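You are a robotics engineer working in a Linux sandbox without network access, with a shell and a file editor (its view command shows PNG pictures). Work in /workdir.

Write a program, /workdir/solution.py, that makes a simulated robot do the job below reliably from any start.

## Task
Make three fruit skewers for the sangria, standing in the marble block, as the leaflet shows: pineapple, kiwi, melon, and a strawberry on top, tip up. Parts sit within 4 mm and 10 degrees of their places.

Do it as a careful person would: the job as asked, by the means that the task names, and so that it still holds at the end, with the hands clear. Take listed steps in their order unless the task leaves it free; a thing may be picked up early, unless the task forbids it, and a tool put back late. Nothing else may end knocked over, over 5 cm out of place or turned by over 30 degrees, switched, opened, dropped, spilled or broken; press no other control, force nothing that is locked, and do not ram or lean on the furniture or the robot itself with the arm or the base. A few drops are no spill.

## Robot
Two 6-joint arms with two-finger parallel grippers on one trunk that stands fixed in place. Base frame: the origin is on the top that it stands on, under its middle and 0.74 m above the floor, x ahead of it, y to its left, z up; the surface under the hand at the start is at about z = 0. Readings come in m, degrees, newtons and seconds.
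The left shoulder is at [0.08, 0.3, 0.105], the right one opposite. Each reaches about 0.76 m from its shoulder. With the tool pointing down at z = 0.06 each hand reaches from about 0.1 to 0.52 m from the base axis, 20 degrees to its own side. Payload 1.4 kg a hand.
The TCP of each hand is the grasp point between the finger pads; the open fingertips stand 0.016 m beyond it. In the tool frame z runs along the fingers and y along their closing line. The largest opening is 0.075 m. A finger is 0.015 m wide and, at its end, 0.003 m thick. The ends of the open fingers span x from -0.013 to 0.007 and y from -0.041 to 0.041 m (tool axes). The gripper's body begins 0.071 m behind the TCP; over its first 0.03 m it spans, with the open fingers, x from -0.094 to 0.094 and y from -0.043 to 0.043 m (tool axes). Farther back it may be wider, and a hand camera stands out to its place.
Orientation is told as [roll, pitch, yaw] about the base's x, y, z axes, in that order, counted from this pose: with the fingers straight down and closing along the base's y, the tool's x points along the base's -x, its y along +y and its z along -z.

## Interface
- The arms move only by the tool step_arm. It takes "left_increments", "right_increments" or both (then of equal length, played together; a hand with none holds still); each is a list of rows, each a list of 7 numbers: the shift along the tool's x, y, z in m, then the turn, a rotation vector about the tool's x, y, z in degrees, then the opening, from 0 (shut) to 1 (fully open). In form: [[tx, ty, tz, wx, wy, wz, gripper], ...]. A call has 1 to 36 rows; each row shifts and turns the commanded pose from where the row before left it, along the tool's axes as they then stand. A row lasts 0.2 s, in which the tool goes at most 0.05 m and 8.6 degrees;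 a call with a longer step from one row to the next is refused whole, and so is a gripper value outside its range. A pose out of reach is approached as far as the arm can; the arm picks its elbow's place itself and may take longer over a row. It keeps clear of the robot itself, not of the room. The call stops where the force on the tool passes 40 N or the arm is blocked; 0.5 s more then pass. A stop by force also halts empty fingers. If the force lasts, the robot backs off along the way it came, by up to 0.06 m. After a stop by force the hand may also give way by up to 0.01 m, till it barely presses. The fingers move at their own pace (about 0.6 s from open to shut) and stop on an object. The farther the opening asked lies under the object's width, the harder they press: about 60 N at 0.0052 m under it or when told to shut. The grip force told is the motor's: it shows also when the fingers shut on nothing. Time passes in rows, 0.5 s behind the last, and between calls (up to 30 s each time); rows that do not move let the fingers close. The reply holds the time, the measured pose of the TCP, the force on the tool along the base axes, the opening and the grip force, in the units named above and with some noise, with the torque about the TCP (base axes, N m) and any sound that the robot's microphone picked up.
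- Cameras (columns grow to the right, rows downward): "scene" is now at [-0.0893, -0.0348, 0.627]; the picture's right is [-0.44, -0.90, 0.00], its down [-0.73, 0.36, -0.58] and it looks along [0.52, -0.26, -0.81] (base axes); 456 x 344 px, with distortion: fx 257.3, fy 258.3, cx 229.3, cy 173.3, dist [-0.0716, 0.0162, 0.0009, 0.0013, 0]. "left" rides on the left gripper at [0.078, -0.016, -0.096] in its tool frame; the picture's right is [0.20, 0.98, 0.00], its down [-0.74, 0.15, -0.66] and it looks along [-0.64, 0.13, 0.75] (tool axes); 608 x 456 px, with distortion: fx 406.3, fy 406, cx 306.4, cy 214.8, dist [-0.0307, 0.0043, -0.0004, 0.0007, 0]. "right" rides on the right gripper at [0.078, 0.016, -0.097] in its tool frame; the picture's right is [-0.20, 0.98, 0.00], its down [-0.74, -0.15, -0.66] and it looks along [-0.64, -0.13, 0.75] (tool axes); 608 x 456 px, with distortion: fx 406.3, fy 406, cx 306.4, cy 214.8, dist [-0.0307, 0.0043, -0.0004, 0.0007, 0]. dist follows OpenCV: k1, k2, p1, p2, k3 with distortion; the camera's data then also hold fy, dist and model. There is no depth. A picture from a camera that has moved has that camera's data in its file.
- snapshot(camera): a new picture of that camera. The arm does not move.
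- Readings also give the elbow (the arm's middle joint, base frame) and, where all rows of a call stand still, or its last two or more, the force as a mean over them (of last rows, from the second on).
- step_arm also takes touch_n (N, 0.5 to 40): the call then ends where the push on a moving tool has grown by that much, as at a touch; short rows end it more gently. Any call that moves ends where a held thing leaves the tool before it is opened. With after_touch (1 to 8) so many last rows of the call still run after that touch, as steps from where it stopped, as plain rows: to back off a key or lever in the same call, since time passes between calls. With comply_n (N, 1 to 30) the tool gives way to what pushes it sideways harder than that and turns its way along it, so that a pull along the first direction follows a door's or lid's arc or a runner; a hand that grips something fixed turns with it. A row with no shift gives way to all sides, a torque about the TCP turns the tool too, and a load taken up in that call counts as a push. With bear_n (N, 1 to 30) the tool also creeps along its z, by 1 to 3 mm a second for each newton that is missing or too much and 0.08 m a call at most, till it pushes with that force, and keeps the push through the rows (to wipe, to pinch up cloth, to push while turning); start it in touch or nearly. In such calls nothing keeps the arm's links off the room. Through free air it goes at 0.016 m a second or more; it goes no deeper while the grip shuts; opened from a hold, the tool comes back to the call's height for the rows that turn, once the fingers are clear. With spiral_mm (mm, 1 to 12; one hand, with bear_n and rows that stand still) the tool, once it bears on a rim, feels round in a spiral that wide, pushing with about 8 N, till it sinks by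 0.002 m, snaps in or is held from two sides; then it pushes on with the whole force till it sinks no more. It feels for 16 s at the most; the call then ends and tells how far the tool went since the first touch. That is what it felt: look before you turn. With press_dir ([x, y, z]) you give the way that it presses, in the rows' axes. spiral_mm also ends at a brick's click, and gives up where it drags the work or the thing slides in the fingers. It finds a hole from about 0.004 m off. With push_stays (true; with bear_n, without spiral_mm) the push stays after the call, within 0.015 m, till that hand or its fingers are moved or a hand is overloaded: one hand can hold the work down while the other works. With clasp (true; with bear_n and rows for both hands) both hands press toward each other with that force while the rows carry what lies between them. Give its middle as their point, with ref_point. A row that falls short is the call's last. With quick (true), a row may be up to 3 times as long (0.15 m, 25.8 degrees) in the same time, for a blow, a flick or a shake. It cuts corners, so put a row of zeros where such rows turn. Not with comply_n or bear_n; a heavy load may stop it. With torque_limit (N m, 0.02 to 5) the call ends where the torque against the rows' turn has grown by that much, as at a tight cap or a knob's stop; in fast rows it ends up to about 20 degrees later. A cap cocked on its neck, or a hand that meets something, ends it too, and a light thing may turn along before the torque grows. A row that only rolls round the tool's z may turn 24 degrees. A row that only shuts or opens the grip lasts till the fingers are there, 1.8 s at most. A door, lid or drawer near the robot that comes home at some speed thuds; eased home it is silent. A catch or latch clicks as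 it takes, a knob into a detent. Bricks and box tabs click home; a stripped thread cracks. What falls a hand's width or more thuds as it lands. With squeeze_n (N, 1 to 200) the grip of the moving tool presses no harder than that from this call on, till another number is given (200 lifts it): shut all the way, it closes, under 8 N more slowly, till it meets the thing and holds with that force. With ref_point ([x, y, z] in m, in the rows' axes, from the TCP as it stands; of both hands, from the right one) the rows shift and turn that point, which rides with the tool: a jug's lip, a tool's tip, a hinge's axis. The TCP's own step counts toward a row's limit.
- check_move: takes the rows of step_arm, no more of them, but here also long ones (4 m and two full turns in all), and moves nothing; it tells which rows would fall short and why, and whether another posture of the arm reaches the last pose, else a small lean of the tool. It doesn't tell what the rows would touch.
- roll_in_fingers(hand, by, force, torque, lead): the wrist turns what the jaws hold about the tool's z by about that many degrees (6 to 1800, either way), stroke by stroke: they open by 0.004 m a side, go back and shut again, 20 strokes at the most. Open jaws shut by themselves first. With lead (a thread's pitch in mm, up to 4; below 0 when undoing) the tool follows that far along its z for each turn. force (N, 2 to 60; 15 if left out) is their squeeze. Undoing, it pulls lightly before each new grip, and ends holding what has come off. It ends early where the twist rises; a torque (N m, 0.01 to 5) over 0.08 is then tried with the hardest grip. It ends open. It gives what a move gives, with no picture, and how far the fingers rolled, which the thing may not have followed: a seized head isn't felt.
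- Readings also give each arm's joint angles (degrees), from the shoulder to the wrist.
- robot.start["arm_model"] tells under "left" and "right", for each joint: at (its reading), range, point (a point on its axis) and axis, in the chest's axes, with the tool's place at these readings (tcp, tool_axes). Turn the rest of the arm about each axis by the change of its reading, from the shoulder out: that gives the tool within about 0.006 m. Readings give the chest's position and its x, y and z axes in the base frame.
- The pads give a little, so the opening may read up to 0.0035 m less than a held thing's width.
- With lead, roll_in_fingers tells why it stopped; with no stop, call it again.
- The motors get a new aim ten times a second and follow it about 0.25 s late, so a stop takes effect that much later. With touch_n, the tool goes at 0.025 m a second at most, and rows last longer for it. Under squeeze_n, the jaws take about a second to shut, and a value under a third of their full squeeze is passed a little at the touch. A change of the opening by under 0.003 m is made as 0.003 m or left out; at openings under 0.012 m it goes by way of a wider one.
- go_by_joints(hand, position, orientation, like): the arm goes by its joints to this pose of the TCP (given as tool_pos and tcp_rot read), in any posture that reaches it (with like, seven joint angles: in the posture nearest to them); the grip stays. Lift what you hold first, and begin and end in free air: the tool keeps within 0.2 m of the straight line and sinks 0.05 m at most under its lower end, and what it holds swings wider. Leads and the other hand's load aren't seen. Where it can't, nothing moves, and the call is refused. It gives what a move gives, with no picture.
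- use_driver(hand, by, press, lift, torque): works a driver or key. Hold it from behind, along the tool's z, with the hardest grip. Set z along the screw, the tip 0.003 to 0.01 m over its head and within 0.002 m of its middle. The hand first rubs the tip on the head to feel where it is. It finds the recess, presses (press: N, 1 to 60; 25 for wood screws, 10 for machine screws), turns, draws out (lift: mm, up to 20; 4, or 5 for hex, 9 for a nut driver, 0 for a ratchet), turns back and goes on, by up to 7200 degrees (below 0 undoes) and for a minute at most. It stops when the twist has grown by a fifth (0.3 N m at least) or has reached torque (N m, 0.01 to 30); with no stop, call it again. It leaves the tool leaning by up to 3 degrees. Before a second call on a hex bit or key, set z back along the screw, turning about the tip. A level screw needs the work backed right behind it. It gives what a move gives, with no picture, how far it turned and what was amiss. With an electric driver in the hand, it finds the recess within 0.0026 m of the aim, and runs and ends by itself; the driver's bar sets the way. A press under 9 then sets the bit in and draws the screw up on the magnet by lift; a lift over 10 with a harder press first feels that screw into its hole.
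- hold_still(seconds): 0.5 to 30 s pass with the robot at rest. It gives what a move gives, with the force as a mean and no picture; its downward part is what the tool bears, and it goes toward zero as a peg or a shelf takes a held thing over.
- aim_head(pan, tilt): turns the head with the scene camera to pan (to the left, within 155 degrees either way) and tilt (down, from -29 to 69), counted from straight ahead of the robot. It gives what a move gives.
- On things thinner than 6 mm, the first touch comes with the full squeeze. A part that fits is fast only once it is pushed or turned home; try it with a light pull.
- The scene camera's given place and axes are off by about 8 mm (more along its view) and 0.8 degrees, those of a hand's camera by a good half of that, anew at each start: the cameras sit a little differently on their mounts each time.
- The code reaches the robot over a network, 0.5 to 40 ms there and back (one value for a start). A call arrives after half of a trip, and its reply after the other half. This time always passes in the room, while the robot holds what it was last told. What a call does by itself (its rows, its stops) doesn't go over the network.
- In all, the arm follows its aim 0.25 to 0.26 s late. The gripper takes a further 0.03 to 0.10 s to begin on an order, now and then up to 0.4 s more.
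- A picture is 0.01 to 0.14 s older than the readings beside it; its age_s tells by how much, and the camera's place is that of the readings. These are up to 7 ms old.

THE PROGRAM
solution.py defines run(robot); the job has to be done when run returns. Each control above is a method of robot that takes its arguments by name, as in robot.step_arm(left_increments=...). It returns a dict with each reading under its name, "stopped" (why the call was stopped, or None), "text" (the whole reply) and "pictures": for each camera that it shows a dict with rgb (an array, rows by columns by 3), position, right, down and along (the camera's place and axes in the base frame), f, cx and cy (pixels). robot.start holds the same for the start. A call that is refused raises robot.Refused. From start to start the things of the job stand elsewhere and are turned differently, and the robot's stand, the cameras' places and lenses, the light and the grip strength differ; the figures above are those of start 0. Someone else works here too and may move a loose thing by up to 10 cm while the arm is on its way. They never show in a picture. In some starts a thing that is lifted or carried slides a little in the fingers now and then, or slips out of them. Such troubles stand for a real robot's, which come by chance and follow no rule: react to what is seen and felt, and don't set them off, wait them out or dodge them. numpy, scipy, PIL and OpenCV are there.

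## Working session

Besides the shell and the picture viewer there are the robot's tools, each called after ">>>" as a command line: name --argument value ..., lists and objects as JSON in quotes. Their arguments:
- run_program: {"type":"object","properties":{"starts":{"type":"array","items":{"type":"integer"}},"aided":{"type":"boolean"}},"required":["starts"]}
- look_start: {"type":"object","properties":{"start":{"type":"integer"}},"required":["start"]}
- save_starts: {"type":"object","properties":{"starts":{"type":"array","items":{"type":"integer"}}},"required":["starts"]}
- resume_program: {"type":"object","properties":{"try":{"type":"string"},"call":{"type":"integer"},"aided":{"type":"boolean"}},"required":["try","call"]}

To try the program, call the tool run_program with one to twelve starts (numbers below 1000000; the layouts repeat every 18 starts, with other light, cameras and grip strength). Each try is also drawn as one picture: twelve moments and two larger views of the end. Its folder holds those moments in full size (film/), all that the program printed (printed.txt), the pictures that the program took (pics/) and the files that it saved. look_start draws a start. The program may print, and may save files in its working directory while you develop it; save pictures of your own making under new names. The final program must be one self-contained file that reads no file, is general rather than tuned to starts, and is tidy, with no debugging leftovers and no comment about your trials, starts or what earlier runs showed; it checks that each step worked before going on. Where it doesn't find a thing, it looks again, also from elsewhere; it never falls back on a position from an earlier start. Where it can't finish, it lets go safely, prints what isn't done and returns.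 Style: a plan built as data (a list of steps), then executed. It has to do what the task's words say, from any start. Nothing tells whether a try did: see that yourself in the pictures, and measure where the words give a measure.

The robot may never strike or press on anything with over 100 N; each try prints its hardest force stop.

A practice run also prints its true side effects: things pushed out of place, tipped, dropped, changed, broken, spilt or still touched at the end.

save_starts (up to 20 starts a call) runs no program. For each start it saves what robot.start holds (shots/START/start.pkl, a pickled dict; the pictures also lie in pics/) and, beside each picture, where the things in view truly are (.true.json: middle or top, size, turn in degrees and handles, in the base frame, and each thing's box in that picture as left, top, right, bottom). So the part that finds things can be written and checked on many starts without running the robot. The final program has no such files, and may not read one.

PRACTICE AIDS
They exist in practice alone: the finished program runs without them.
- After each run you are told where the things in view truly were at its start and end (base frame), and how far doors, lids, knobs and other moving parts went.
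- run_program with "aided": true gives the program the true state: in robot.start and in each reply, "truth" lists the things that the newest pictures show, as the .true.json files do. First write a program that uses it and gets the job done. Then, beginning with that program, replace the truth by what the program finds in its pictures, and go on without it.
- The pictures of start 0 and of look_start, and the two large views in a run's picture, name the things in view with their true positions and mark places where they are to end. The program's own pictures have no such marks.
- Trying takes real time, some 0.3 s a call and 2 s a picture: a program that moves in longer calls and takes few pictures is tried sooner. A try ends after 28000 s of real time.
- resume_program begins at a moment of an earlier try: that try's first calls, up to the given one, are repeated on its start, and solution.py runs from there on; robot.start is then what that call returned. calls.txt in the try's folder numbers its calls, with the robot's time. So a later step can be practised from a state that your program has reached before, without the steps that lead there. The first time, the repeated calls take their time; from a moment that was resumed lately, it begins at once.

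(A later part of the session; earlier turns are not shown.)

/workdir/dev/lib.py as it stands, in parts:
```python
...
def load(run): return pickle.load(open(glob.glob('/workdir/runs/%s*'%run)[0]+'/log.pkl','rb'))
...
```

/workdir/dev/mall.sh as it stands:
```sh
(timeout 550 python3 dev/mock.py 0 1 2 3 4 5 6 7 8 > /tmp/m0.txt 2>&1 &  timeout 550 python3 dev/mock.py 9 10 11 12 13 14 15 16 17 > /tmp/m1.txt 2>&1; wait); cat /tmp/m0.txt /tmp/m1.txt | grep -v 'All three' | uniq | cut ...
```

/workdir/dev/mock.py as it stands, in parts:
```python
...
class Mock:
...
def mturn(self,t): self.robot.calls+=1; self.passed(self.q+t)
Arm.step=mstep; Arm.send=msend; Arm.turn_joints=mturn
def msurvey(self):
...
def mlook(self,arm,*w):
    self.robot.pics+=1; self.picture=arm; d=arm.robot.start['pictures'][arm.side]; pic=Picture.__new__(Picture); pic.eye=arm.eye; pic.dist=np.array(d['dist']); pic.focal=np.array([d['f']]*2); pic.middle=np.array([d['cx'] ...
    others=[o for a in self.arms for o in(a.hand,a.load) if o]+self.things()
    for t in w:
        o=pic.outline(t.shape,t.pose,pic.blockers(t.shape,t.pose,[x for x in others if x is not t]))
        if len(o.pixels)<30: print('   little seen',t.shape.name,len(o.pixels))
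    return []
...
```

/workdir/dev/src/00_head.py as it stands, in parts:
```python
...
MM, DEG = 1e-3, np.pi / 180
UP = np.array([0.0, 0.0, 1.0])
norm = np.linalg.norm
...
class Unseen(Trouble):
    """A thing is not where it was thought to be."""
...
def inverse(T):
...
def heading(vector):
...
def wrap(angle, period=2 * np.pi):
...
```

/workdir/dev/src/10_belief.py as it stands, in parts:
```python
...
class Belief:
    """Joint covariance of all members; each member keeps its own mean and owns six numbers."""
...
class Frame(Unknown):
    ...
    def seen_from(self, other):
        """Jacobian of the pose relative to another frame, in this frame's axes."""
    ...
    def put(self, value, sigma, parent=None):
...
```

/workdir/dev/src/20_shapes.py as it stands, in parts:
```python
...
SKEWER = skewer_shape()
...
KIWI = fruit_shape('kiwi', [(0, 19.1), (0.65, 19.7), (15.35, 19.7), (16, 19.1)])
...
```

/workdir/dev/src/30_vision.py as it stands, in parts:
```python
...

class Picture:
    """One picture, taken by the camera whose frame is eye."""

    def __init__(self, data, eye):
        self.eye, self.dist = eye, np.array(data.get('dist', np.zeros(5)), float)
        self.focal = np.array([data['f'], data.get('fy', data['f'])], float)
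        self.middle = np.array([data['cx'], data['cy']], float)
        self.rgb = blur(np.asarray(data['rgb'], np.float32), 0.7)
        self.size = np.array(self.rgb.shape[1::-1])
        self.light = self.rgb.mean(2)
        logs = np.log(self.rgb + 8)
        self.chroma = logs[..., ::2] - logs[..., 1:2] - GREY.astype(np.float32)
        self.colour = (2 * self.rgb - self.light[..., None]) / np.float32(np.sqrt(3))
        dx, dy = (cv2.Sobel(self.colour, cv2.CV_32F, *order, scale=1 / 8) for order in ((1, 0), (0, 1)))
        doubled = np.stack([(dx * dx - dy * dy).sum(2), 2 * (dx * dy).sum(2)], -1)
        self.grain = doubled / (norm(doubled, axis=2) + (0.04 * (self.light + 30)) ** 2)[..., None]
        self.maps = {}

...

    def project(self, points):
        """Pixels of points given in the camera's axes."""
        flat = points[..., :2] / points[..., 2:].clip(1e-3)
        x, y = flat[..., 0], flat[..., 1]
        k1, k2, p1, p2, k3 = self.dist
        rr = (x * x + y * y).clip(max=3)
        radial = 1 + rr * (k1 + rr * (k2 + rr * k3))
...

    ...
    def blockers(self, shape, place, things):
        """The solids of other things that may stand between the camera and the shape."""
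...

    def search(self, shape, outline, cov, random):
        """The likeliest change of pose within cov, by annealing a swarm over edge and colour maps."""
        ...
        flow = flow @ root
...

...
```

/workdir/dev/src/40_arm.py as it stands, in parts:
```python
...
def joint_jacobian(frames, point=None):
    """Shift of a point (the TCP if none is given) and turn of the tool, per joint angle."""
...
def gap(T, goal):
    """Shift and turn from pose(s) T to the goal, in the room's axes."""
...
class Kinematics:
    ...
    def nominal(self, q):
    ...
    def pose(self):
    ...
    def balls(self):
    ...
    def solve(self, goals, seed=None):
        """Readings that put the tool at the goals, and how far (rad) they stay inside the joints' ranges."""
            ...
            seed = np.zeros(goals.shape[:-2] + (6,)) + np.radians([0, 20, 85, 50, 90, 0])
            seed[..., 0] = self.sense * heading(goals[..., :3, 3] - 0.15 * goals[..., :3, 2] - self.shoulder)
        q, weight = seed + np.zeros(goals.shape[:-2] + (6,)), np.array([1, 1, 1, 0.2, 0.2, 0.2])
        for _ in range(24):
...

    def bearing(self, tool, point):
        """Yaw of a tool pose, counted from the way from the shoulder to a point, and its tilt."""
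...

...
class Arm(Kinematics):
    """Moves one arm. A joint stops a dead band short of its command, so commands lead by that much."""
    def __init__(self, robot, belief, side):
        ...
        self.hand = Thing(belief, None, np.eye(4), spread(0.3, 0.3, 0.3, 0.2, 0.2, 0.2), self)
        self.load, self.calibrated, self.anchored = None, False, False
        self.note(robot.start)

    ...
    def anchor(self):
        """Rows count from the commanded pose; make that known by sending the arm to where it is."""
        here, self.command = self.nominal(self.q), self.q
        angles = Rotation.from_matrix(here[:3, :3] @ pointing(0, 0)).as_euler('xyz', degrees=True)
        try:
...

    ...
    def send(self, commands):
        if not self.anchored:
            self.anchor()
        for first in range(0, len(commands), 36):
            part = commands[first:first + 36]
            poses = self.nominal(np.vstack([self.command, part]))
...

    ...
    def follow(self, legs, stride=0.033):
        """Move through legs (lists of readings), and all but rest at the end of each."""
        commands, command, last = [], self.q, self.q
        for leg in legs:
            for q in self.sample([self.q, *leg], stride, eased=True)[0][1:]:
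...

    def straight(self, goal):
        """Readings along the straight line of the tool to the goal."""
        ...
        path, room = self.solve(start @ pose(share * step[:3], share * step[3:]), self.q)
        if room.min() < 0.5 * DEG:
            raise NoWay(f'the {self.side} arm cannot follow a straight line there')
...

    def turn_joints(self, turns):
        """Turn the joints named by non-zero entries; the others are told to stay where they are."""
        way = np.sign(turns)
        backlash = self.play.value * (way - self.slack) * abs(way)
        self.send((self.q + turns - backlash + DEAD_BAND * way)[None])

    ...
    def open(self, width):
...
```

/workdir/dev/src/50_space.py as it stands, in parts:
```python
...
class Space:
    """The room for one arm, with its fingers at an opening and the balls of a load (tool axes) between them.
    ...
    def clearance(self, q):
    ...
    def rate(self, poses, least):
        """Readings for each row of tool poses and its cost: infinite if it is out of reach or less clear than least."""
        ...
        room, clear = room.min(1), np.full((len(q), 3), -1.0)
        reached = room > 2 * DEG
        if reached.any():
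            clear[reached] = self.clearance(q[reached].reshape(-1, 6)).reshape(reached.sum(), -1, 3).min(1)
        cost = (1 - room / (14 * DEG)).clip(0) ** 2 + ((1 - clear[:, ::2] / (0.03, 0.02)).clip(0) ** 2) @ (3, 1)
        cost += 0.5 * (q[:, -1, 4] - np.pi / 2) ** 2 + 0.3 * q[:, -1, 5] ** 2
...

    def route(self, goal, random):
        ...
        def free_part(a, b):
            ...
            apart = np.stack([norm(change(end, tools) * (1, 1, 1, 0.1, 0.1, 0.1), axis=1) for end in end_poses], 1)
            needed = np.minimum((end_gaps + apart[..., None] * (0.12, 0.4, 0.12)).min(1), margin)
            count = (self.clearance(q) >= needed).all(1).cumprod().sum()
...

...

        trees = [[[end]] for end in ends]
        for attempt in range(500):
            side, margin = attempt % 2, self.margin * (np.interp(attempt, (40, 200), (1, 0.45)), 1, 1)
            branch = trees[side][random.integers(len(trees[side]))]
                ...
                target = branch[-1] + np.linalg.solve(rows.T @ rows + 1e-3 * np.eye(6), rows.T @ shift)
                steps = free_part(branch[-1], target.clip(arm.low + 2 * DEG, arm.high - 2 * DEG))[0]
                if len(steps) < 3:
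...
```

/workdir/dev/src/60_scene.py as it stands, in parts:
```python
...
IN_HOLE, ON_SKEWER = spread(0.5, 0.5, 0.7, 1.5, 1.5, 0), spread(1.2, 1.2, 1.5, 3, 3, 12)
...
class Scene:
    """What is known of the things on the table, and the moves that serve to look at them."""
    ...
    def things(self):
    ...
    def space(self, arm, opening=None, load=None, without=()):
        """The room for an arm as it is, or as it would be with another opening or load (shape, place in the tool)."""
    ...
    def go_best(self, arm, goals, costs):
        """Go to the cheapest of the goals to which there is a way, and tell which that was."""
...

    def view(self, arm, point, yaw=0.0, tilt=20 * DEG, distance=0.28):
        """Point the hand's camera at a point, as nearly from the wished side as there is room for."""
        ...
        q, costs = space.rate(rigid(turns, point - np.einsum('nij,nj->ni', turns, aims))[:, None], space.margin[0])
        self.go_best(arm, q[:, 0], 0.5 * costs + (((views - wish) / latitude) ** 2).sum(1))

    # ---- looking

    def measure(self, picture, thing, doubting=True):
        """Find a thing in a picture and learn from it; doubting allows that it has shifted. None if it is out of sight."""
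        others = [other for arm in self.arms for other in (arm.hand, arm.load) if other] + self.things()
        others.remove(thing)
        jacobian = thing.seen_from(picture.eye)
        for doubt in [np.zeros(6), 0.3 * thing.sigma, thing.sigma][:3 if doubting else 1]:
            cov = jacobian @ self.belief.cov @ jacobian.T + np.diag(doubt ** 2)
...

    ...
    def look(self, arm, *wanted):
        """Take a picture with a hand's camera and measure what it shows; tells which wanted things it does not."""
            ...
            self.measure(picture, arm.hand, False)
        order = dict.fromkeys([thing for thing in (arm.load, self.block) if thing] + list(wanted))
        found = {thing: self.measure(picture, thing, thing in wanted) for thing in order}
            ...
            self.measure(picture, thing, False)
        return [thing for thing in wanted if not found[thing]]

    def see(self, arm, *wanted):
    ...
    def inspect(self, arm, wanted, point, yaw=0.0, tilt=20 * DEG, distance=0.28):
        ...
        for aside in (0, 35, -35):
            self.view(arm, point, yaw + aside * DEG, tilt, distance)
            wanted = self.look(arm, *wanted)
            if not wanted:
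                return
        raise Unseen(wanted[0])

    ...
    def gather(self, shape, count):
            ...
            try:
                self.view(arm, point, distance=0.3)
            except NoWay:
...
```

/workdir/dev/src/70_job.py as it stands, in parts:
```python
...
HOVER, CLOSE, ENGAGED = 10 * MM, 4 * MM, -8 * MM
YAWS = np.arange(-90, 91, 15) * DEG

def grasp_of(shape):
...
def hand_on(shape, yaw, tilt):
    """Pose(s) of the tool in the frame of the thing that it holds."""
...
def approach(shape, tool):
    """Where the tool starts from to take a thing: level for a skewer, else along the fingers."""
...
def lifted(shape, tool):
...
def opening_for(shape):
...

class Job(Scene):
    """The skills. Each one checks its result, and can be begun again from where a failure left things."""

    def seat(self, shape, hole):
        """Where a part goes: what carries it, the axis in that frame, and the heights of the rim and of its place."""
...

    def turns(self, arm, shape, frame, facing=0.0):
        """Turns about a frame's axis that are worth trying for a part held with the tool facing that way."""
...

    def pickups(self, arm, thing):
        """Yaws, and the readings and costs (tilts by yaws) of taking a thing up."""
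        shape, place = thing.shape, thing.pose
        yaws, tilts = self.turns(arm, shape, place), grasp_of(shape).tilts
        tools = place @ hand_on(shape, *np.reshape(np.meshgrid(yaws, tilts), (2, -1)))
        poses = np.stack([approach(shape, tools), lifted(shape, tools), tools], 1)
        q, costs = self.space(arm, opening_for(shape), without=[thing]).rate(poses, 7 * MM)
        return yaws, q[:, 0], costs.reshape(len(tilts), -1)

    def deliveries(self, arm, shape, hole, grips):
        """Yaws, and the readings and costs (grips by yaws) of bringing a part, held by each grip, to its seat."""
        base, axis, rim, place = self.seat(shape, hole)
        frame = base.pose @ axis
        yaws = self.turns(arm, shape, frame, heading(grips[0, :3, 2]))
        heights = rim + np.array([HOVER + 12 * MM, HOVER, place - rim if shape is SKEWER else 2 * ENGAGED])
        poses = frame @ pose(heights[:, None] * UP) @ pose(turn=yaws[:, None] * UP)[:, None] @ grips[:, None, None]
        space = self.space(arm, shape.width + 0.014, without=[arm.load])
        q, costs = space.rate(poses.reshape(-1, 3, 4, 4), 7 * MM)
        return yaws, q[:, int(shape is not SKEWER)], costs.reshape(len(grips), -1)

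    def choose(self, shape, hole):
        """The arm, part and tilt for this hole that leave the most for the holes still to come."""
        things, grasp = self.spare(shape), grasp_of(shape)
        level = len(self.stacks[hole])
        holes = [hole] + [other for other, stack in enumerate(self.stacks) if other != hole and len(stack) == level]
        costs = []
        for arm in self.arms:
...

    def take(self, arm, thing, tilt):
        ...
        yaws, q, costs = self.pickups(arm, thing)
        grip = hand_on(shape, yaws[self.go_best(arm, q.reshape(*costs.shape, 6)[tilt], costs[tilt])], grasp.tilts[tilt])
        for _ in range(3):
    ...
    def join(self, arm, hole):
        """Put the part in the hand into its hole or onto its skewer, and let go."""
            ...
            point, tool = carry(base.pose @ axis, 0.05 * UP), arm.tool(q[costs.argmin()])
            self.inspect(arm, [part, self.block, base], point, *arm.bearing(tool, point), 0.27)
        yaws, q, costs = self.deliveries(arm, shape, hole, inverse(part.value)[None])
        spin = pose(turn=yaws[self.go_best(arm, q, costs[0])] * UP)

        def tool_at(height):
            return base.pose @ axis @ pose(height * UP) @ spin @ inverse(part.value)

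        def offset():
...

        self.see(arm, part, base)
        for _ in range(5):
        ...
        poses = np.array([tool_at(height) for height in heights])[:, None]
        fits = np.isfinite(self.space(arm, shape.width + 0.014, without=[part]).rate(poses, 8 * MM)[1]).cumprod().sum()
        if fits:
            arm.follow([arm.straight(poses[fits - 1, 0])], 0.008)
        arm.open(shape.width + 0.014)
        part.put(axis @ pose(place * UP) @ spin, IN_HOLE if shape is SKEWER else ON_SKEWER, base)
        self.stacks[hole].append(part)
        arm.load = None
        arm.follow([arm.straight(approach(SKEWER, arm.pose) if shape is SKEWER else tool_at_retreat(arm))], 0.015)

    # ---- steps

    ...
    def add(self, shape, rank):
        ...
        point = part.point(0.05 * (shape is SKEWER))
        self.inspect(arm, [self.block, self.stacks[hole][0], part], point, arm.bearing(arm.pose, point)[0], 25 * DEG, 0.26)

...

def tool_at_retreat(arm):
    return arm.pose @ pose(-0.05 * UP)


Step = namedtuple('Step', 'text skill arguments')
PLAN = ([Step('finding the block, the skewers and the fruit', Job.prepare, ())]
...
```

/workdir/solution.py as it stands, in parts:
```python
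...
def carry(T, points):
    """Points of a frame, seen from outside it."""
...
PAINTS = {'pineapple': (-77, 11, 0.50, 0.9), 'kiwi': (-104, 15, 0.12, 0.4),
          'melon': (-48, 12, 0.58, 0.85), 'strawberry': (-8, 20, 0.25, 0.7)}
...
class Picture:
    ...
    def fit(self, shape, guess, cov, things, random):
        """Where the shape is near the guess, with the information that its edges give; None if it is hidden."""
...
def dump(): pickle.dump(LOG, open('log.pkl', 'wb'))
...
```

```bash
cd /workdir; python3 - <<'E'
p='/workdir/dev/src/40_arm.py'; s=open(p).read()
s=s.replace("heading(goals[..., :3, 3] - 0.15 * goals[..., :3, 2] - self.shoulder)","heading(goals[..., :3, 3] - 0.06 * goals[..., :3, 2] - self.shoulder)")
open(p,'w').write(s)
E
cat > dev/m3.py <<'E'
__name__='x'
exec(open('/workdir/dev/mock.py').read())
a=Arm(Mock(0),Belief(),'right'); a.calibrated=True; sp=Space(a,POLE,1,.043)
yaws=np.arange(-70,71,10)
for r in(.08,.1):
  for z in(.18,.12,.085):
    print('r',r,z,' '.join('%4d'%y for y in yaws))
    for t in range(18,49,6):
        P=pose(np.array([[.08+r,-.3,z]]))[None]@hand_on(KIWI,yaws*DEG,t*DEG)[:,None]
        q,room=a.solve(P); c=sp.clearance(q.reshape(-1,6)).reshape(len(yaws),1,3).min(1); room=room.min(1)
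        print('%10d '%t,' '.join('   .' if ro<0 else '%2d/%s'%(min(ro/DEG,99),'x' if cc[2]<0 else 'b' if cc[0]<.005 else min(9,int(cc[2]/.005))) for ro,cc in zip(room,c)))
E
python3 dev/m3.py
```

```text
r 0.08 0.18  -70  -60  -50  -40  -30  -20  -10    0   10   20   30   40   50   60   70
        18     .    .    .    .    .    .    .    .    .    .    .    .    .    .    .
        24     .    .    .    .    .    .  0/2  0/0  0/x    .    .    .    .    .    .
        30     .    .    .    .    .    .  2/3  3/0  2/x    .    .    .    .    .    .
        36     .    .    .    .    .    .  3/3  6/x  3/x    .    .    .    .    .    .
        42     .    .    .    .    .    .    .  9/x    .    .    .    .    .    .    .
        48     .    .    .    .    .    .    . 12/x    .    .    .    .    .    .    .
r 0.08 0.12  -70  -60  -50  -40  -30  -20  -10    0   10   20   30   40   50   60   70
        18     .  0/9  2/9  4/8  6/4  7/1  7/x  8/x  7/x  7/x  6/x  4/2  2/5  0/8    .
        24     .    .  1/9  3/8  6/5  8/1  9/x 10/x  9/x  8/x  6/x  3/2  1/6    .    .
        30     .    .    .  1/8  5/5  8/1 11/x 12/x 11/x  8/x  5/x  1/3    .    .    .
        36     .    .    .    .  0/4  6/1 11/x 13/x 11/x  6/x  0/x    .    .    .    .
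        42     .    .    .    .    .    .  6/x 15/x  6/x    .    .    .    .    .    .
        48     .    .    .    .    .    .    .  9/x    .    .    .    .    .    .    .
r 0.08 0.085  -70  -60  -50  -40  -30  -20  -10    0   10   20   30   40   50   60   70
        18   4/9  6/9  8/8 10/5 12/2 13/x 14/x 14/x 14/x 13/x 12/x 10/x  8/2  6/5  4/8
        24   2/9  4/9  7/8  9/5 12/2 14/x 15/x 15/x 15/x 14/x 12/x  9/x  7/3  4/6  2/8
        30     .  0/9  3/7  7/4 10/2 13/x 15/x 16/x 15/x 13/x 10/x  7/0  3/3  0/5    .
        36     .    .    .  1/3  5/0 10/x 15/x 17/x 15/x 10/x  5/x  1/x    .    .    .
        42     .    .    .    .    .  1/x  9/x 10/x  9/x  1/x    .    .    .    .    .
        48     .    .    .    .    .    .    .  2/x    .    .    .    .    .    .    .
r 0.1 0.18  -70  -60  -50  -40  -30  -20  -10    0   10   20   30   40   50   60   70
        18     .    .    .    .    .    .  0/3  0/1  0/0    .    .    .    .    .    .
        24     .    .    .    .  0/9  2/6  3/3  3/1  3/0  2/2  0/4    .    .    .    .
        30     .    .    .    .  0/9  4/7  6/3  7/1  6/0  4/1  0/4    .    .    .    .
        36     .    .    .    .    .  4/7  8/3 10/0  8/x  4/2    .    .    .    .    .
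        42     .    .    .    .    .  2/6 10/3 13/0 10/x  2/1    .    .    .    .    .
        48     .    .    .    .    .    .  6/3 16/x  6/x    .    .    .    .    .    .
r 0.1 0.12  -70  -60  -50  -40  -30  -20  -10    0   10   20   30   40   50   60   70
        18   1/9  3/9  5/9  7/9  9/5 10/2 11/x 11/x 11/x 10/x  9/x  7/2  5/6  3/9  1/9
        24     .  2/9  5/9  8/9 10/5 12/1 13/x 14/x 13/x 12/x 10/x  8/2  5/6  2/9    .
        30     .    .  3/9  7/8 10/5 13/1 15/x 16/x 15/x 13/x 10/x  7/2  3/6    .    .
        36     .    .    .  4/7  9/4 13/0 17/x 18/x 17/x 13/x  9/x  4/2    .    .    .
        42     .    .    .    .  4/2 10/0 17/x 20/x 17/x 11/x  4/x    .    .    .    .
        48     .    .    .    .    .  2/x 13/x 13/x 13/x  2/x    .    .    .    .    .
r 0.1 0.085  -70  -60  -50  -40  -30  -20  -10    0   10   20   30   40   50   60   70
        18   8/9 10/9 12/9 14/6 16/2 17/x 17/x 18/x 17/x 17/x 16/x 14/0 12/3 10/7  8/9
        24   6/9  9/9 12/9 14/6 16/2 18/x 19/x 20/x 19/x 18/x 16/x 14/x 12/3  9/7  6/9
        30   3/9  6/9 10/8 13/4 16/2 19/x 21/x 21/x 21/x 19/x 16/x 13/x 10/3  6/6  3/9
        36     .  2/9  6/7 10/3 14/0 18/x 21/x 22/x 21/x 18/x 14/x 10/x  6/1  2/5    .
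        42     .    .  1/6  5/2 10/x 15/x 18/x 15/x 18/x 15/x 10/x  5/x  1/b    .    .
        48     .    .    .    .  1/x  7/x 14/x  7/x 14/x  7/x  1/x    .    .    .    .
```

```bash
cd /workdir; python3 - <<'E'
p='/workdir/dev/src/30_vision.py'; s=open(p).read()
i=s.index("class Picture:"); j=s.index("    def project(self"); k=s.index("    def search(self")
head,geo=s[i:j],s[j:k]
lens='''class Lens:
    """What a camera, whose frame is eye, would see."""

    def __init__(self, data, eye):
        self.eye, self.dist = eye, np.array(data.get('dist', np.zeros(5)), float)
        self.focal = np.array([data['f'], data.get('fy', data['f'])], float)
        self.middle = np.array([data['cx'], data['cy']], float)
        self.size = np.array(np.shape(data['rgb'])[1::-1])

'''
a=head.index("        self.eye, self.dist"); b=head.index("        self.rgb =")
head=(head[:a]+"        super().__init__(data, eye)\n"+head[b:]).replace("class Picture:","class Picture(Lens):").replace("One picture, taken by the camera whose frame is eye.","What a camera saw.").replace("        self.size = np.array(self.rgb.shape[1::-1])\n","")
s=s[:i]+lens+geo+"\n"+head+s[k:]
open(p,'w').write(s)

p='/workdir/dev/src/40_arm.py'; s=open(p).read()
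i=s.index("        q, weight = seed"); j=s.index("    def bearing")
s=s[:i]+'''        shape, weight = goals.shape[:-2], np.array([1, 1, 1, 0.2, 0.2, 0.2])
        q, goals = (seed + np.zeros(shape + (6,))).reshape(-1, 6), goals.reshape(-1, 4, 4)
        missed, busy = np.ones(len(q)), np.ones(len(q), bool)
        for count in range(24):
            frames = self.frames(q[busy])
            error = gap(frames[:, 6], goals[busy]) * weight
            rows = np.swapaxes(joint_jacobian(frames), 1, 2) * weight
            step = np.linalg.solve(rows @ np.swapaxes(rows, 1, 2) + 1e-5 * np.eye(6), rows @ error[..., None])[..., 0]
            q[busy] = np.clip(q[busy] + step / (abs(step).max(1, keepdims=True) / 0.5).clip(1), self.low, self.high)
            before, missed[busy] = missed.copy(), norm(error, axis=1)
            busy &= (missed > 2e-5) & ((count < 7) | (missed < 0.95 * before))
            if not busy.any():
                break
        room = np.where(missed < 2e-4, np.minimum(q - self.low, self.high - q).min(1), -1)
        return q.reshape(shape + (6,)), room.reshape(shape)

'''+s[j:]
s=s.replace("        self.load, self.calibrated","        self.lens = Lens(robot.start['pictures'][side], self.eye)\n        self.load, self.calibrated")
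s=s.replace("if room.min() < 0.5 * DEG:","if room.min() < 0.2 * DEG:")
open(p,'w').write(s)

p='/workdir/dev/src/50_space.py'; s=open(p).read()
s=s.replace("reached = room > 2 * DEG","reached = room > 1.2 * DEG")
s=s.replace("cost = (1 - room / (14 * DEG)).clip(0) ** 2 + ((1 - clear[:, ::2] / (0.03, 0.02)).clip(0) ** 2) @ (3, 1)","cost = (1 - np.c_[room, clear[:, ::2]] / (12 * DEG, 0.03, 0.02)).clip(0) ** 2 @ (2, 3, 2)")
s=s.replace("arm.low + 2 * DEG, arm.high - 2 * DEG","arm.low + DEG, arm.high - DEG")
open(p,'w').write(s)

p='/workdir/dev/src/60_scene.py'; s=open(p).read()
s=s.replace("def view(self, arm, point, yaw=0.0, tilt=20 * DEG, distance=0.28):","def view(self, arm, wanted, point, yaw=0.0, tilt=20 * DEG, distance=0.28):")
s=s.replace('''        self.go_best(arm, q[:, 0], 0.5 * costs + (((views - wish) / latitude) ** 2).sum(1))
''','''        costs = 0.5 * costs + (((views - wish) / latitude) ** 2).sum(1)
        best = np.argsort(costs)[:np.isfinite(costs).sum()]
        best = best[::1 + len(best) // 80][:24]
        hidden = [sum((1 - self.in_sight(arm, q[index, 0], thing)) ** 2 for thing in wanted) for index in best]
        self.go_best(arm, q[best, 0], costs[best] + 10 * np.array(hidden))
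''')
s=s.replace('''    def measure(self''','''    def besides(self, thing):
        everything = [other for arm in self.arms for other in (arm.hand, arm.load) if other] + self.things()
        return [other for other in everything if other is not thing]

    def in_sight(self, arm, q, thing):
        """The share of a thing's outline that the hand's camera would see at the readings q."""
        here, arm.q = arm.q, q
        outline = arm.lens.outline(thing.shape, thing.pose, arm.lens.blockers(thing.shape, thing.pose, self.besides(thing)), 9)
        arm.q = here
        return len(outline.pixels) / max(outline.whole, 1)

    def measure(self''')
s=s.replace('''        others = [other for arm in self.arms for other in (arm.hand, arm.load) if other] + self.things()
        others.remove(thing)
        jacobian = thing.seen_from(picture.eye)
''','''        others, jacobian = self.besides(thing), thing.seen_from(picture.eye)
''')
s=s.replace("        return [thing for thing in wanted if not found[thing]]","        return [thing for thing in wanted if found[thing] is False or thing is wanted[0] and not found[thing]]")
s=s.replace('''            self.view(arm, point, yaw + aside * DEG, tilt, distance)
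            wanted = self.look(arm, *wanted)
            if not wanted:
                return
        raise Unseen(wanted[0])''','''            self.view(arm, wanted, point, yaw + aside * DEG, tilt, distance)
            missing = self.look(arm, *wanted)
            if not missing:
                return
        raise Unseen(missing[0])''')
s=s.replace("self.view(arm, point, distance=0.3)","self.view(arm, [], point, distance=0.3)")
open(p,'w').write(s)

p='/workdir/dev/src/70_job.py'; s=open(p).read()
s=s.replace("YAWS = np.arange(-90, 91, 15) * DEG","YAWS = np.r_[-90:-30:15, -32, -25:26:5, 32, 45:91:15] * DEG")
i=s.index("class Job(Scene)")
s=s[:i]+'''def twist_for(shape, yaw):
    """The turn that sets a square part, threaded at a yaw, in line with the block, and the depth that it takes."""
    off = wrap(-yaw, np.pi / 2) * (not shape.round)
    twist = off - np.clip(off, -2 * DEG, 2 * DEG)
    return twist, np.minimum(-2 * ENGAGED + 0.12 * abs(twist), 0.075)


'''+s[i:]
i=s.index("    def turns(self"); j=s.index("    def choose(self")
s=s[:i]+'''    def pickups(self, arm, thing):
        """Yaws, and the readings and costs (tilts by yaws) of taking a thing up."""
        shape, place, tilts = thing.shape, thing.pose, grasp_of(thing.shape).tilts
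        natural = heading((place[:3, 3] - arm.shoulder) @ place[:3, :3])
        yaws = natural + YAWS[::2] if shape.round else natural - wrap(natural, np.pi / 2) + np.array([-90, 0, 90]) * DEG
        tools = place @ hand_on(shape, *np.reshape(np.meshgrid(yaws, tilts), (2, -1)))
        poses = np.stack([approach(shape, tools), lifted(shape, tools), tools], 1)
        q, costs = self.space(arm, opening_for(shape), without=[thing]).rate(poses, 7 * MM)
        return yaws, q[:, 0].reshape(len(tilts), -1, 6), costs.reshape(len(tilts), -1)

    def deliveries(self, arm, shape, hole, grips):
        """Yaws, and the readings and costs (grips by yaws) of bringing a part, held by each grip, to its seat."""
        base, axis, rim, place = self.seat(shape, hole)
        frame = base.pose @ axis
        yaws = heading((frame[:3, 3] - arm.shoulder) @ frame[:3, :3]) - heading(grips[0, :3, 2]) + YAWS
        twist, depth = twist_for(shape, yaws)
        if shape is SKEWER:
            stations = [(2 * HOVER, yaws), (0, yaws), (place - rim, yaws)]
        else:
            stations = [(HOVER, yaws), (ENGAGED, yaws), ((ENGAGED - depth) / 2, yaws + twist / 2), (-depth, yaws + twist)]
        places = [pose(np.outer(rim + height, UP), np.outer(yaw, UP)) for height, yaw in stations]
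        poses = frame @ np.stack(places, 1) @ grips[:, None, None]
        q, costs = self.space(arm, shape.width + 0.014, without=[arm.load]).rate(poses.reshape(-1, len(places), 4, 4), 7 * MM)
        return yaws, q[:, 0], costs.reshape(len(grips), -1) + 4 * abs(twist)

'''+s[j:]
s=s.replace("q.reshape(*costs.shape, 6)[tilt]","q[tilt]")
s=s.replace("[part, self.block, base], point","[base, part, self.block], point")
s=s.replace('''        spin = pose(turn=yaws[self.go_best(arm, q, costs[0])] * UP)

        def tool_at(height):
            return base.pose @ axis @ pose(height * UP) @ spin @ inverse(part.value)
''','''        yaw = yaws[self.go_best(arm, q, costs[0])]
        twist, depth = twist_for(shape, yaw)

        def tool_at(height):
            turned = yaw + np.interp(height - rim, (-depth, ENGAGED), (twist, 0))
            return base.pose @ axis @ pose(height * UP, turned * UP) @ inverse(part.value)
''')
s=s.replace("self.see(arm, part, base)","self.see(arm, base, part)")
s=s.replace('''        fits = np.isfinite(self.space(arm, shape.width + 0.014, without=[part]).rate(poses, 8 * MM)[1]).cumprod().sum()
        if fits:
            arm.follow([arm.straight(poses[fits - 1, 0])], 0.008)
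        arm.open(shape.width + 0.014)
        part.put(axis @ pose(place * UP) @ spin, IN_HOLE if shape is SKEWER else ON_SKEWER, base)
''','''        q, costs = self.space(arm, shape.width + 0.014, without=[part]).rate(poses, 6 * MM)
        way_down = q[:np.isfinite(costs).cumprod().sum(), 0]
        if len(way_down):
            arm.follow([way_down], 0.008)
        turned = heading((inverse(base.pose) @ part.pose)[:3, 0])
        arm.open(shape.width + 0.014 + 0.016 * (shape is SKEWER))
        part.put(axis @ pose(place * UP, turned * UP * (shape is not SKEWER)), IN_HOLE if shape is SKEWER else ON_SKEWER, base)
''')
s=s.replace("        arm.follow([arm.straight(approach(SKEWER, arm.pose) if shape is SKEWER else tool_at_retreat(arm))], 0.015)\n","")
s=s.replace('''def tool_at_retreat(arm):
    return arm.pose @ pose(-0.05 * UP)


''','')
s=s.replace("[self.block, self.stacks[hole][0], part], point","[part, self.stacks[hole][0], self.block], point")
open(p,'w').write(s)
p='/workdir/dev/src/60_scene.py'; s=open(p).read()
s=s.replace("order = dict.fromkeys([thing for thing in (arm.load, self.block) if thing] + list(wanted))","order = sorted({arm.load or self.block, self.block, *wanted}, key=lambda thing: (thing is not arm.load, -thing.shape.balls[:, :3].max(), thing.slot.start))")
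open(p,'w').write(s)
E
sed -i 's/for t in w:/for t in w[:1]:/' dev/mock.py
export OMP_NUM_THREADS=1 OPENBLAS_NUM_THREADS=1; bash dev/mall.sh
```

```text
kiwi 2: the right arm cannot get there
Not done: kiwi 2
0 calls 118 pics 53 rows 975 115s Rsk13/11 Rsk18/11 Rsk8/11 Rpi24/79 Rpi24/79 Rpi30/79 Rki24/100 Rki30/78
   little seen block 27
kiwi 2: the right arm cannot get there
   little seen skewer 28
strawberry 1: the right arm cannot get there
Not done: strawberry 1
1 calls 189 pics 83 rows 1876 212s Rsk13/11 Rsk18/11 Rsk18/11 Rpi24/100 Rpi24/79 Rpi30/120 Rki24/105 Rki24/77 Rki30/122 Rme24/107 Rme24/102 Rme30/121 Rst24/116
   little seen block 23
strawberry 1: the right arm cannot get there
Not done: strawberry 1
2 calls 189 pics 83 rows 1851 119s Rsk18/11 Rsk13/11 Rsk18/11 Rpi12/93 Rpi24/93 Rpi30/100 Rki24/78 Rki24/111 Rki30/128 Rme24/102 Rme24/107 Rme30/125 Rst30/116
   little seen block 29
melon 3: no melon can be brought there
Not done: melon 3
9 calls 188 pics 78 rows 2008 31s Rsk18/11 Rsk23/11 Lsk18/11 Lpi36/72 Rpi24/79 Lpi24/79 Lki30/105 Rki24/105 Lki30/78 Lme30/107 Lme24/102
kiwi 1: the right arm cannot get there
strawberry 1: the right arm cannot get there
Not done: strawberry 1
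10 calls 188 pics 83 rows 1624 201s Rsk13/11 Rsk18/11 Rsk18/11 Rpi18/86 Rpi30/79 Rpi30/113 Rki24/77 Rki30/117 Rki30/111 Rme24/102 Rme24/102 Rme30/112 Rst30/116
kiwi 2: the right arm cannot get there
strawberry 1: the right arm cannot get there
Not done: strawberry 1
11 calls 181 pics 83 rows 1672 137s Rsk13/11 Rsk23/10 Rsk13/10 Rpi24/106 Rpi30/86 Rpi24/127 Rki24/78 Rki24/77 Rki30/111 Rme24/102 Rme24/102 Rme30/112 Rst24/116
kiwi 3: the right arm cannot get there
strawberry 1: the right arm cannot get there
Not done: strawberry 1
12 calls 183 pics 83 rows 1560 160s Rsk13/11 Rsk13/11 Rsk8/11 Rpi24/79 Rpi24/79 Rpi12/86 Rki30/94 Rki30/78 Rki42/78 Rme30/102 Rme24/102 Rme36/102 Rst24/116
```

```bash
cd /workdir; python3 - <<'E'
p='/workdir/dev/src/50_space.py'; s=open(p).read()
s=s.replace("(end_gaps + apart[..., None] * (0.12, 0.4, 0.12)).min(1)","(end_gaps + (apart[..., None] - (0.025, 0, 0.025)).clip(0) * (0.2, 0.4, 0.2)).min(1)")
s=s.replace("range(500)","range(300)").replace("(40, 200)","(30, 130)")
open(p,'w').write(s)
p='/workdir/dev/src/60_scene.py'; s=open(p).read()
s=s.replace('''    def view(self''','''    def withdraw(self, arm):
        """Take the open fingers straight off what stands between them, by the way that has the most room."""
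        tool = arm.pose
        ways = [tool[:3, :3] @ (np.sin(angle), 0, -np.cos(angle)) for angle in np.arange(-45, 91, 15) * DEG]
        poses = np.array([pose(np.outer((0.015, 0.03, 0.045), way)) @ tool for way in ways])
        space = self.space(arm)
        q, costs = space.rate(poses, min(3 * MM, space.clearance(arm.q[None])[0, 0] - MM))
        if np.isfinite(costs).any():
            arm.follow([q[(costs - 100 * space.clearance(q[:, 2])[:, 0]).argmin()]], 0.015)

    def view(self''')
open(p,'w').write(s)
p='/workdir/dev/src/70_job.py'; s=open(p).read()
s=s.replace('''        arm.load = None

    # ---- steps''','''        arm.load = None
        self.withdraw(arm)

    # ---- steps''')
open(p,'w').write(s)
E
export OMP_NUM_THREADS=1 OPENBLAS_NUM_THREADS=1; bash dev/mall.sh
```

```text
0 calls 229 pics 96 rows 1823 25s Rsk13/11 Rsk18/11 Rsk8/11 Rpi24/79 Rpi24/79 Rpi30/79 Rki24/100 Rki30/78 Rki30/78 Rme24/102 Rme24/102 Rme30/102 Rst24/116 Rst24/116 Rst30/116
   little seen block 27
1 calls 227 pics 96 rows 2152 23s Rsk13/11 Rsk18/11 Rsk18/11 Rpi24/100 Rpi24/79 Rpi30/120 Rki24/105 Rki24/77 Rki30/117 Rme24/107 Rme24/102 Rme30/121 Rst24/116 Rst24/116 Rst30/119
   little seen block 23
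2 calls 228 pics 96 rows 2099 22s Rsk18/11 Rsk13/11 Rsk18/11 Rpi12/86 Rpi24/93 Rpi30/100 Rki24/78 Rki24/111 Rki30/128 Rme24/102 Rme24/107 Rme30/125 Rst30/116 Rst24/116 Rst30/125
3 calls 250 pics 102 rows 2438 29s Lsk23/11 Rsk23/11 Rsk13/11 Rpi24/79 Lpi24/79 Rpi24/79 Rki30/100 Rki24/78 Lki30/83 Lme24/102 Lme24/102 Rme24/102 Rst30/116 Rst24/116 Rst30/116
   little seen block 27
4 calls 241 pics 96 rows 2100 22s Rsk13/11 Rsk18/11 Rsk18/11 Rpi24/106 Rpi30/86 Rpi30/72 Rki24/105 Rki24/111 Rki30/128 Rme24/102 Rme24/112 Rme30/125 Rst24/116 Rst24/116 Rst30/125
5 calls 226 pics 96 rows 1858 24s Rsk13/11 Rsk13/11 Rsk13/11 Rpi24/106 Rpi30/86 Rpi30/79 Rki24/78 Rki30/100 Rki24/100 Rme24/102 Rme24/102 Rme24/102 Rst30/116 Rst24/116 Rst24/116
   little seen block 27
melon 3: the right arm cannot get there
   little seen skewer 14
strawberry 3: the right arm cannot get there
6 calls 238 pics 96 rows 2061 19s Rsk13/11 Rsk18/11 Rsk18/11 Rpi24/106 Rpi24/100 Rpi30/141 Rki24/105 Rki24/111 Rki36/145 Rme24/107 Rme24/112 Rme36/143 Rst24/116 Rst24/116 Rst36/146
   little seen block 25
7 calls 230 pics 96 rows 2029 25s Rsk13/11 Rsk18/11 Rsk18/11 Rpi24/106 Rpi18/86 Rpi30/127 Rki24/105 Rki30/83 Rki30/111 Rme24/107 Rme24/102 Rme30/112 Rst30/122 Rst24/116 Rst30/116
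   little seen block 29
8 calls 238 pics 96 rows 2011 24s Rsk13/11 Rsk13/11 Rsk18/11 Rpi24/106 Rpi30/86 Rpi30/120 Rki24/78 Rki24/89 Rki30/111 Rme24/102 Rme24/102 Rme30/107 Rst30/116 Rst24/116 Rst30/116
   little seen block 27
melon 3: no melon can be brought there
Not done: melon 3
9 calls 198 pics 78 rows 1998 21s Rsk18/11 Rsk23/11 Lsk18/11 Lpi36/72 Rpi24/79 Lpi24/79 Lki30/105 Rki24/105 Lki30/78 Lme30/107 Lme24/102
10 calls 231 pics 96 rows 2045 22s Rsk13/11 Rsk18/11 Rsk18/11 Rpi18/86 Rpi30/79 Rpi30/113 Rki24/77 Rki30/117 Rki30/111 Rme24/102 Rme24/102 Rme30/112 Rst30/116 Rst30/116 Rst30/116
11 calls 226 pics 96 rows 1937 24s Rsk13/11 Rsk23/11 Rsk13/10 Rpi24/106 Rpi30/86 Rpi24/127 Rki24/78 Rki24/77 Rki30/111 Rme24/102 Rme24/102 Rme30/112 Rst24/116 Rst24/116 Rst30/116
12 calls 230 pics 96 rows 1867 28s Rsk13/11 Rsk13/11 Rsk8/11 Rpi24/79 Rpi24/79 Rpi12/86 Rki30/94 Rki30/78 Rki42/78 Rme30/102 Rme24/102 Rme36/102 Rst24/116 Rst24/116 Rst30/116
13 calls 239 pics 96 rows 2029 26s Rsk13/11 Rsk13/11 Rsk13/11 Rpi24/106 Rpi24/79 Rpi24/127 Rki24/78 Rki30/111 Rki30/117 Rme24/102 Rme24/102 Rme30/116 Rst24/116 Rst24/116 Rst30/116
   little seen block 19
   little seen block 26
   little seen block 8
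14 calls 231 pics 97 rows 2001 23s Lsk18/11 Lsk18/11 Lsk18/11 Lpi24/100 Lpi24/79 Lpi30/72 Lki30/122 Lki30/83 Lki30/105 Lme24/102 Lme30/102 Lme24/102 Lst24/116 Lst36/116 Lst42/119
   little seen block 29
15 calls 232 pics 96 rows 2099 22s Rsk13/11 Rsk23/11 Rsk18/11 Rpi18/93 Rpi30/79 Rpi24/134 Rki24/78 Rki24/105 Rki30/117 Rme24/98 Rme24/107 Rme30/116 Rst24/116 Rst24/116 Rst30/116
   little seen block 26
   little seen skewer 19
16 calls 233 pics 96 rows 2195 23s Rsk13/11 Rsk18/11 Rsk18/11 Rpi24/113 Rpi24/79 Rpi30/79 Rki24/105 Rki24/105 Rki30/128 Rme24/102 Rme24/102 Rme30/125 Rst24/116 Rst24/116 Rst30/125
17 calls 227 pics 96 rows 2042 22s Rsk13/11 Rsk13/11 Rsk18/10 Rpi24/100 Rpi24/79 Rpi30/79 Rki24/78 Rki24/77 Rki30/117 Rme24/102 Rme24/102 Rme30/116 Rst30/116 Rst30/116 Rst30/116
```

```bash
cd /workdir; df -h . | tail -1; du -sh runs/008_start8/* ; ls runs/008_start8/pics | head -8; head -8 runs/008_start8/calls.txt | cut -c1-150; python3 - <<'E'
exec(open('/workdir/dev/lib.py').read())
L=load('008_start8'); o=L[4][2]; print(o['taken'],{k:v for k,v in o['pictures']['right'].items() if k!='rgb'}); print(o['truth'][0]); print(len(L[5][2]['truth']),len(o['truth']))
f=sorted(glob.glob('/workdir/runs/008_start8/pics/*right.png'))
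for x in f[:3]: print(x,abs(cv2.imread(x)[...,::-1].astype(int)-o['pictures']['right']['rgb']).max())
E
```

```text
/dev/vda        252G  2.0G   80G   3% /
8.0K	runs/008_start8/calls.txt
2.6M	runs/008_start8/film
1.4M	runs/008_start8/film.png
50M	runs/008_start8/log.pkl
56K	runs/008_start8/log.txt
21M	runs/008_start8/pics
0	runs/008_start8/printed.txt
12K	runs/008_start8/solution.py
000_left.json
000_left.png
000_right.json
000_right.png
000_scene.json
000_scene.png
005_right.json
005_right.png
1 1.2 s step_arm
2 4.2 s step_arm
3 6.8 s step_arm
4 6.8 s snapshot
5 8.2 s step_arm
6 8.9 s step_arm
7 9.7 s step_arm
8 10.4 s step_arm
 {'position': array([ 0.31, -0.31,  0.19]), 'right': array([0.28, 0.96, 0.07]), 'down': array([ 0.54, -0.22,  0.81]), 'along': array([ 0.79, -0.19, -0.58]), 'f': 406.3, 'cx': 306.4, 'cy': 214.8, 'fy': 406.0, 'dist': array([-0.03,  0.  , -0.  ,  0.  ,  0.  ]), 'model': 'radial', 'age_s': 0.021}
{'name': 'marble skewer block', 'centre': [0.266, -0.315, 0.016], 'size': [0.22, 0.076, 0.032], 'yaw': -47.0, 'tilt': 0, 'foot_top_z': [0.0, 0.032]}
16 16
/workdir/runs/008_start8/pics/000_right.png 227
/workdir/runs/008_start8/pics/005_right.png 0
/workdir/runs/008_start8/pics/016_right.png 180
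```

```bash
cd /workdir; cat > dev/tail.py <<'E'


import pickle,time,traceback,builtins
LOG=[]; OUT=open('log.txt','w'); np.set_printoptions(linewidth=200,suppress=True,precision=1)
def say(*a): builtins.print('%d'%(len(LOG)-1),*a,file=OUT,flush=True)
def print(*a): say('PRINT',*a); builtins.print('[%d]'%(len(LOG)-1),*a)
class Rec:
    def __init__(self, robot):
        self.r = robot; self.start = robot.start; self.Refused = robot.Refused
        LOG.append(('start', {}, robot.start))
    def __getattr__(self, n):
        f = getattr(self.r, n)
        def g(**k):
            o = f(**k); s=dict(o); s['pictures']={c:{a:b for a,b in d.items() if a!='rgb'} for c,d in o['pictures'].items()}; LOG.append((n, k, s))
            if o['stopped']: say('STOPPED',o['stopped'])
            return o
        return g
LINE=[]; STATES={}; JOB=[]
def _trace(self,thing,fit,surprise,doubt): LINE.append('%s%s %.2f/%d%s c%d'%(thing.shape.name[:2],'' if not doubt.any() else '?',fit.share,fit.edges,'' if thing.shape.name not in PAINTS else ' p%.1f'%fit.paint,surprise))
Scene.trace=_trace
_measure=Scene.measure
def measure(self,picture,thing,doubting=True):
    r=_measure(self,picture,thing,doubting); LINE.append({True:'|',False:'X|',None:thing.shape.name[:2]+' hid|'}[r]); return r
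Scene.measure=measure
def state(self,eye):
    return dict(eye=eye.pose,things=[(t.shape.name,t.pose,t.shape.solids[0].points[0,0] if 0 else 0) for t in self.besides(None)],openings=[a.opening for a in self.arms])
_look=Scene.look
def look(self,arm,*w):
    LINE.clear(); r=_look(self,arm,*w); say('  look',arm.side[0],' '.join(LINE)); LINE.clear(); STATES[len(LOG)-1]=state(self,arm.eye); return r
Scene.look=look
_disc=Scene.discover
def discover(self,p):
    n=len(self.loose); _disc(self,p); say('  discover',' '.join(LINE),[(t.shape.name[:2],(t.pose[:2,3]/MM).round().tolist()) for t in self.loose[n:]]); LINE.clear(); STATES[len(LOG)-1]=state(self,p.eye)
Scene.discover=discover
def logged(cls,name,after):
    f=getattr(cls,name)
    def g(self,*a,**k):
        n=len(LOG); r=f(self,*a,**k); s=after(self,len(LOG)-n,r,*a)
        if s: say(name,s)
        return r
    setattr(cls,name,g)
logged(Job,'choose',lambda s,n,r,sh,h:'%s hole %d %s at %s tilt %d t=%ds'%(sh.name,h,r[0].side,(r[1].pose[:3,3]/MM).round(),r[2],time.time()-T0))
logged(Arm,'settle',lambda s,n,r,g,p,*a:'%d calls, left %s'%(n,(carry(g,p)-carry(s.pose,p))/MM))
logged(Arm,'shut',lambda s,n,r,f:'%.1f mm %.1f N'%(s.opening/MM,LOG[-1][2][s.side+'_grasp_force']))
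logged(Scene,'survey',lambda s,n,r:'%s %s'%(s.block.pose[:2,3]/MM,s.holder.pose[:2,3]/MM))
_follow=Arm.follow
def follow(self,legs,*a):
    _follow(self,legs,*a); goal=legs[-1][-1]; say('  move %s %d legs to'%(self.side[0],len(legs)),np.degrees(goal).round(),(self.pose[:3,3]/MM).round(),'off',gap(self.pose,self.tool(goal))[:3]/MM,'F',LOG[-1][2][self.side+'_ft_force'])
Arm.follow=follow
_init=Scene.__init__
def init(self,robot): _init(self,robot); JOB.append(self)
Scene.__init__=init
_run=run; T0=time.time()
def run(robot):
    try: _run(Rec(robot))
    except Exception: s=traceback.format_exc(); say(s); builtins.print(s[-500:])
    finally:
        say('cpu',time.process_time(),'real',time.time()-T0); pickle.dump(LOG,open('log.pkl','wb')); pickle.dump(STATES,open('states.pkl','wb'))
E
cat > dev/build.sh <<'E'
cd /workdir; cat dev/src/*.py dev/tail.py "$@" > solution.py; python3 -m py_compile solution.py
E
bash dev/build.sh
```

```text
(no output)
```

>>> run_program --starts '[8]' --aided true

```text
start 8: the program ran to its end; ended at 1 s after 2 calls; force stops 0; side effects: none; picture: runs/012_start8/film.png
truly, at the start (base frame, m): marble skewer block middle [0.266, -0.315, 0.016], turned -47.0 degrees; skewer middle [0.444, -0.277, 0.086], turned -78.0 degrees; pineapple chunk middle [0.314, -0.057, 0.015], turned 103.0 degrees; kiwi round middle [0.269, -0.511, 0.013], turned 87.0 degrees; melon ball middle [0.465, -0.116, 0.017], turned 69.0 degrees; hulled strawberry middle [0.278, -0.586, 0.021], turned 53.0 degrees; skewer middle [0.454, -0.331, 0.086], turned -77.0 degrees; pineapple chunk middle [0.322, -0.132, 0.015], turned 35.0 degrees; kiwi round middle [0.341, -0.503, 0.013], turned 19.0 degrees; melon ball middle [0.385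, -0.049, 0.017], turned 1.0 degrees; hulled strawberry middle [0.349, -0.578, 0.021], turned -15.0 degrees; skewer middle [0.466, -0.385, 0.086], turned -78.0 degrees; pineapple chunk middle [0.198, -0.519, 0.015], turned -32.0 degrees; kiwi round middle [0.457, -0.041, 0.013], turned -50.0 degrees; melon ball middle [0.206, -0.595, 0.017], turned -66.0 degrees; hulled strawberry middle [0.394, -0.124, 0.021], turned -84.0 degrees
truly, at the end (base frame, m): marble skewer block middle [0.266, -0.315, 0.016], turned -47.0 degrees; skewer middle [0.444, -0.277, 0.086], turned -78.0 degrees; pineapple chunk middle [0.314, -0.057, 0.015], turned 103.0 degrees; kiwi round middle [0.269, -0.511, 0.013], turned 87.0 degrees; melon ball middle [0.465, -0.116, 0.017], turned 69.0 degrees; hulled strawberry middle [0.278, -0.586, 0.021], turned 53.0 degrees; skewer middle [0.454, -0.331, 0.086], turned -77.0 degrees; pineapple chunk middle [0.322, -0.132, 0.015], turned 35.0 degrees; kiwi round middle [0.341, -0.503, 0.013], turned 19.0 degrees; melon ball middle [0.385, -0.049, 0.017], turned 1.0 degrees; hulled strawberry middle [0.349, -0.578, 0.021], turned -15.0 degrees; skewer middle [0.466, -0.385, 0.086], turned -78.0 degrees; pineapple chunk middle [0.198, -0.519, 0.015], turned -32.0 degrees; kiwi round middle [0.457, -0.041, 0.013], turned -50.0 degrees; melon ball middle [0.206, -0.595, 0.017], turned -66.0 degrees; hulled strawberry middle [0.394, -0.124, 0.021], turned -84.0 degrees
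bot.step_arm(**{self.side + '_increments': rows.tolist()}, **options)
  File "solution.py", line 1449, in g
    o = f(**k); s=dict(o); s['pictures']={c:{a:b for a,b in d.items() if a!='rgb'} for c,d in o['pictures'].items()}; LOG.append((n, k, s))
           ~~~~~~~~~~~~^^
Refused: row 1 steps farther than a row can; nothing moved
```

```bash
cd /workdir; wc -l dev/src/*; python3 - <<'E'
p='/workdir/dev/src/40_arm.py'; s=open(p).read()
s=s.replace('''        if not self.anchored:
            self.anchor()
        for first''','''        for first''')
s=s.replace('''        here, self.command = self.nominal(self.q), self.q
''','''        if self.anchored:
            return
        here, self.command = self.nominal(self.q), self.q
''')
s=s.replace('''        commands, command, last = [], self.q, self.q
''','''        self.anchor()
        commands, command, last = [], self.q, self.q
''')
s=s.replace('''        way = np.sign(turns)
''','''        self.anchor()
        way = np.sign(turns)
''')
open(p,'w').write(s)
E
sed -i 's/^Arm.step=mstep;/Arm.anchor=lambda s:setattr(s,"anchored",True); Arm.step=mstep;/' dev/mock.py; bash dev/build.sh
```

```text
  116 dev/src/00_head.py
   82 dev/src/10_belief.py
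  106 dev/src/20_shapes.py
  201 dev/src/30_vision.py
   52 dev/src/35_topview.py
  276 dev/src/40_arm.py
   87 dev/src/50_space.py
  259 dev/src/60_scene.py
  256 dev/src/70_job.py
 1435 total
```

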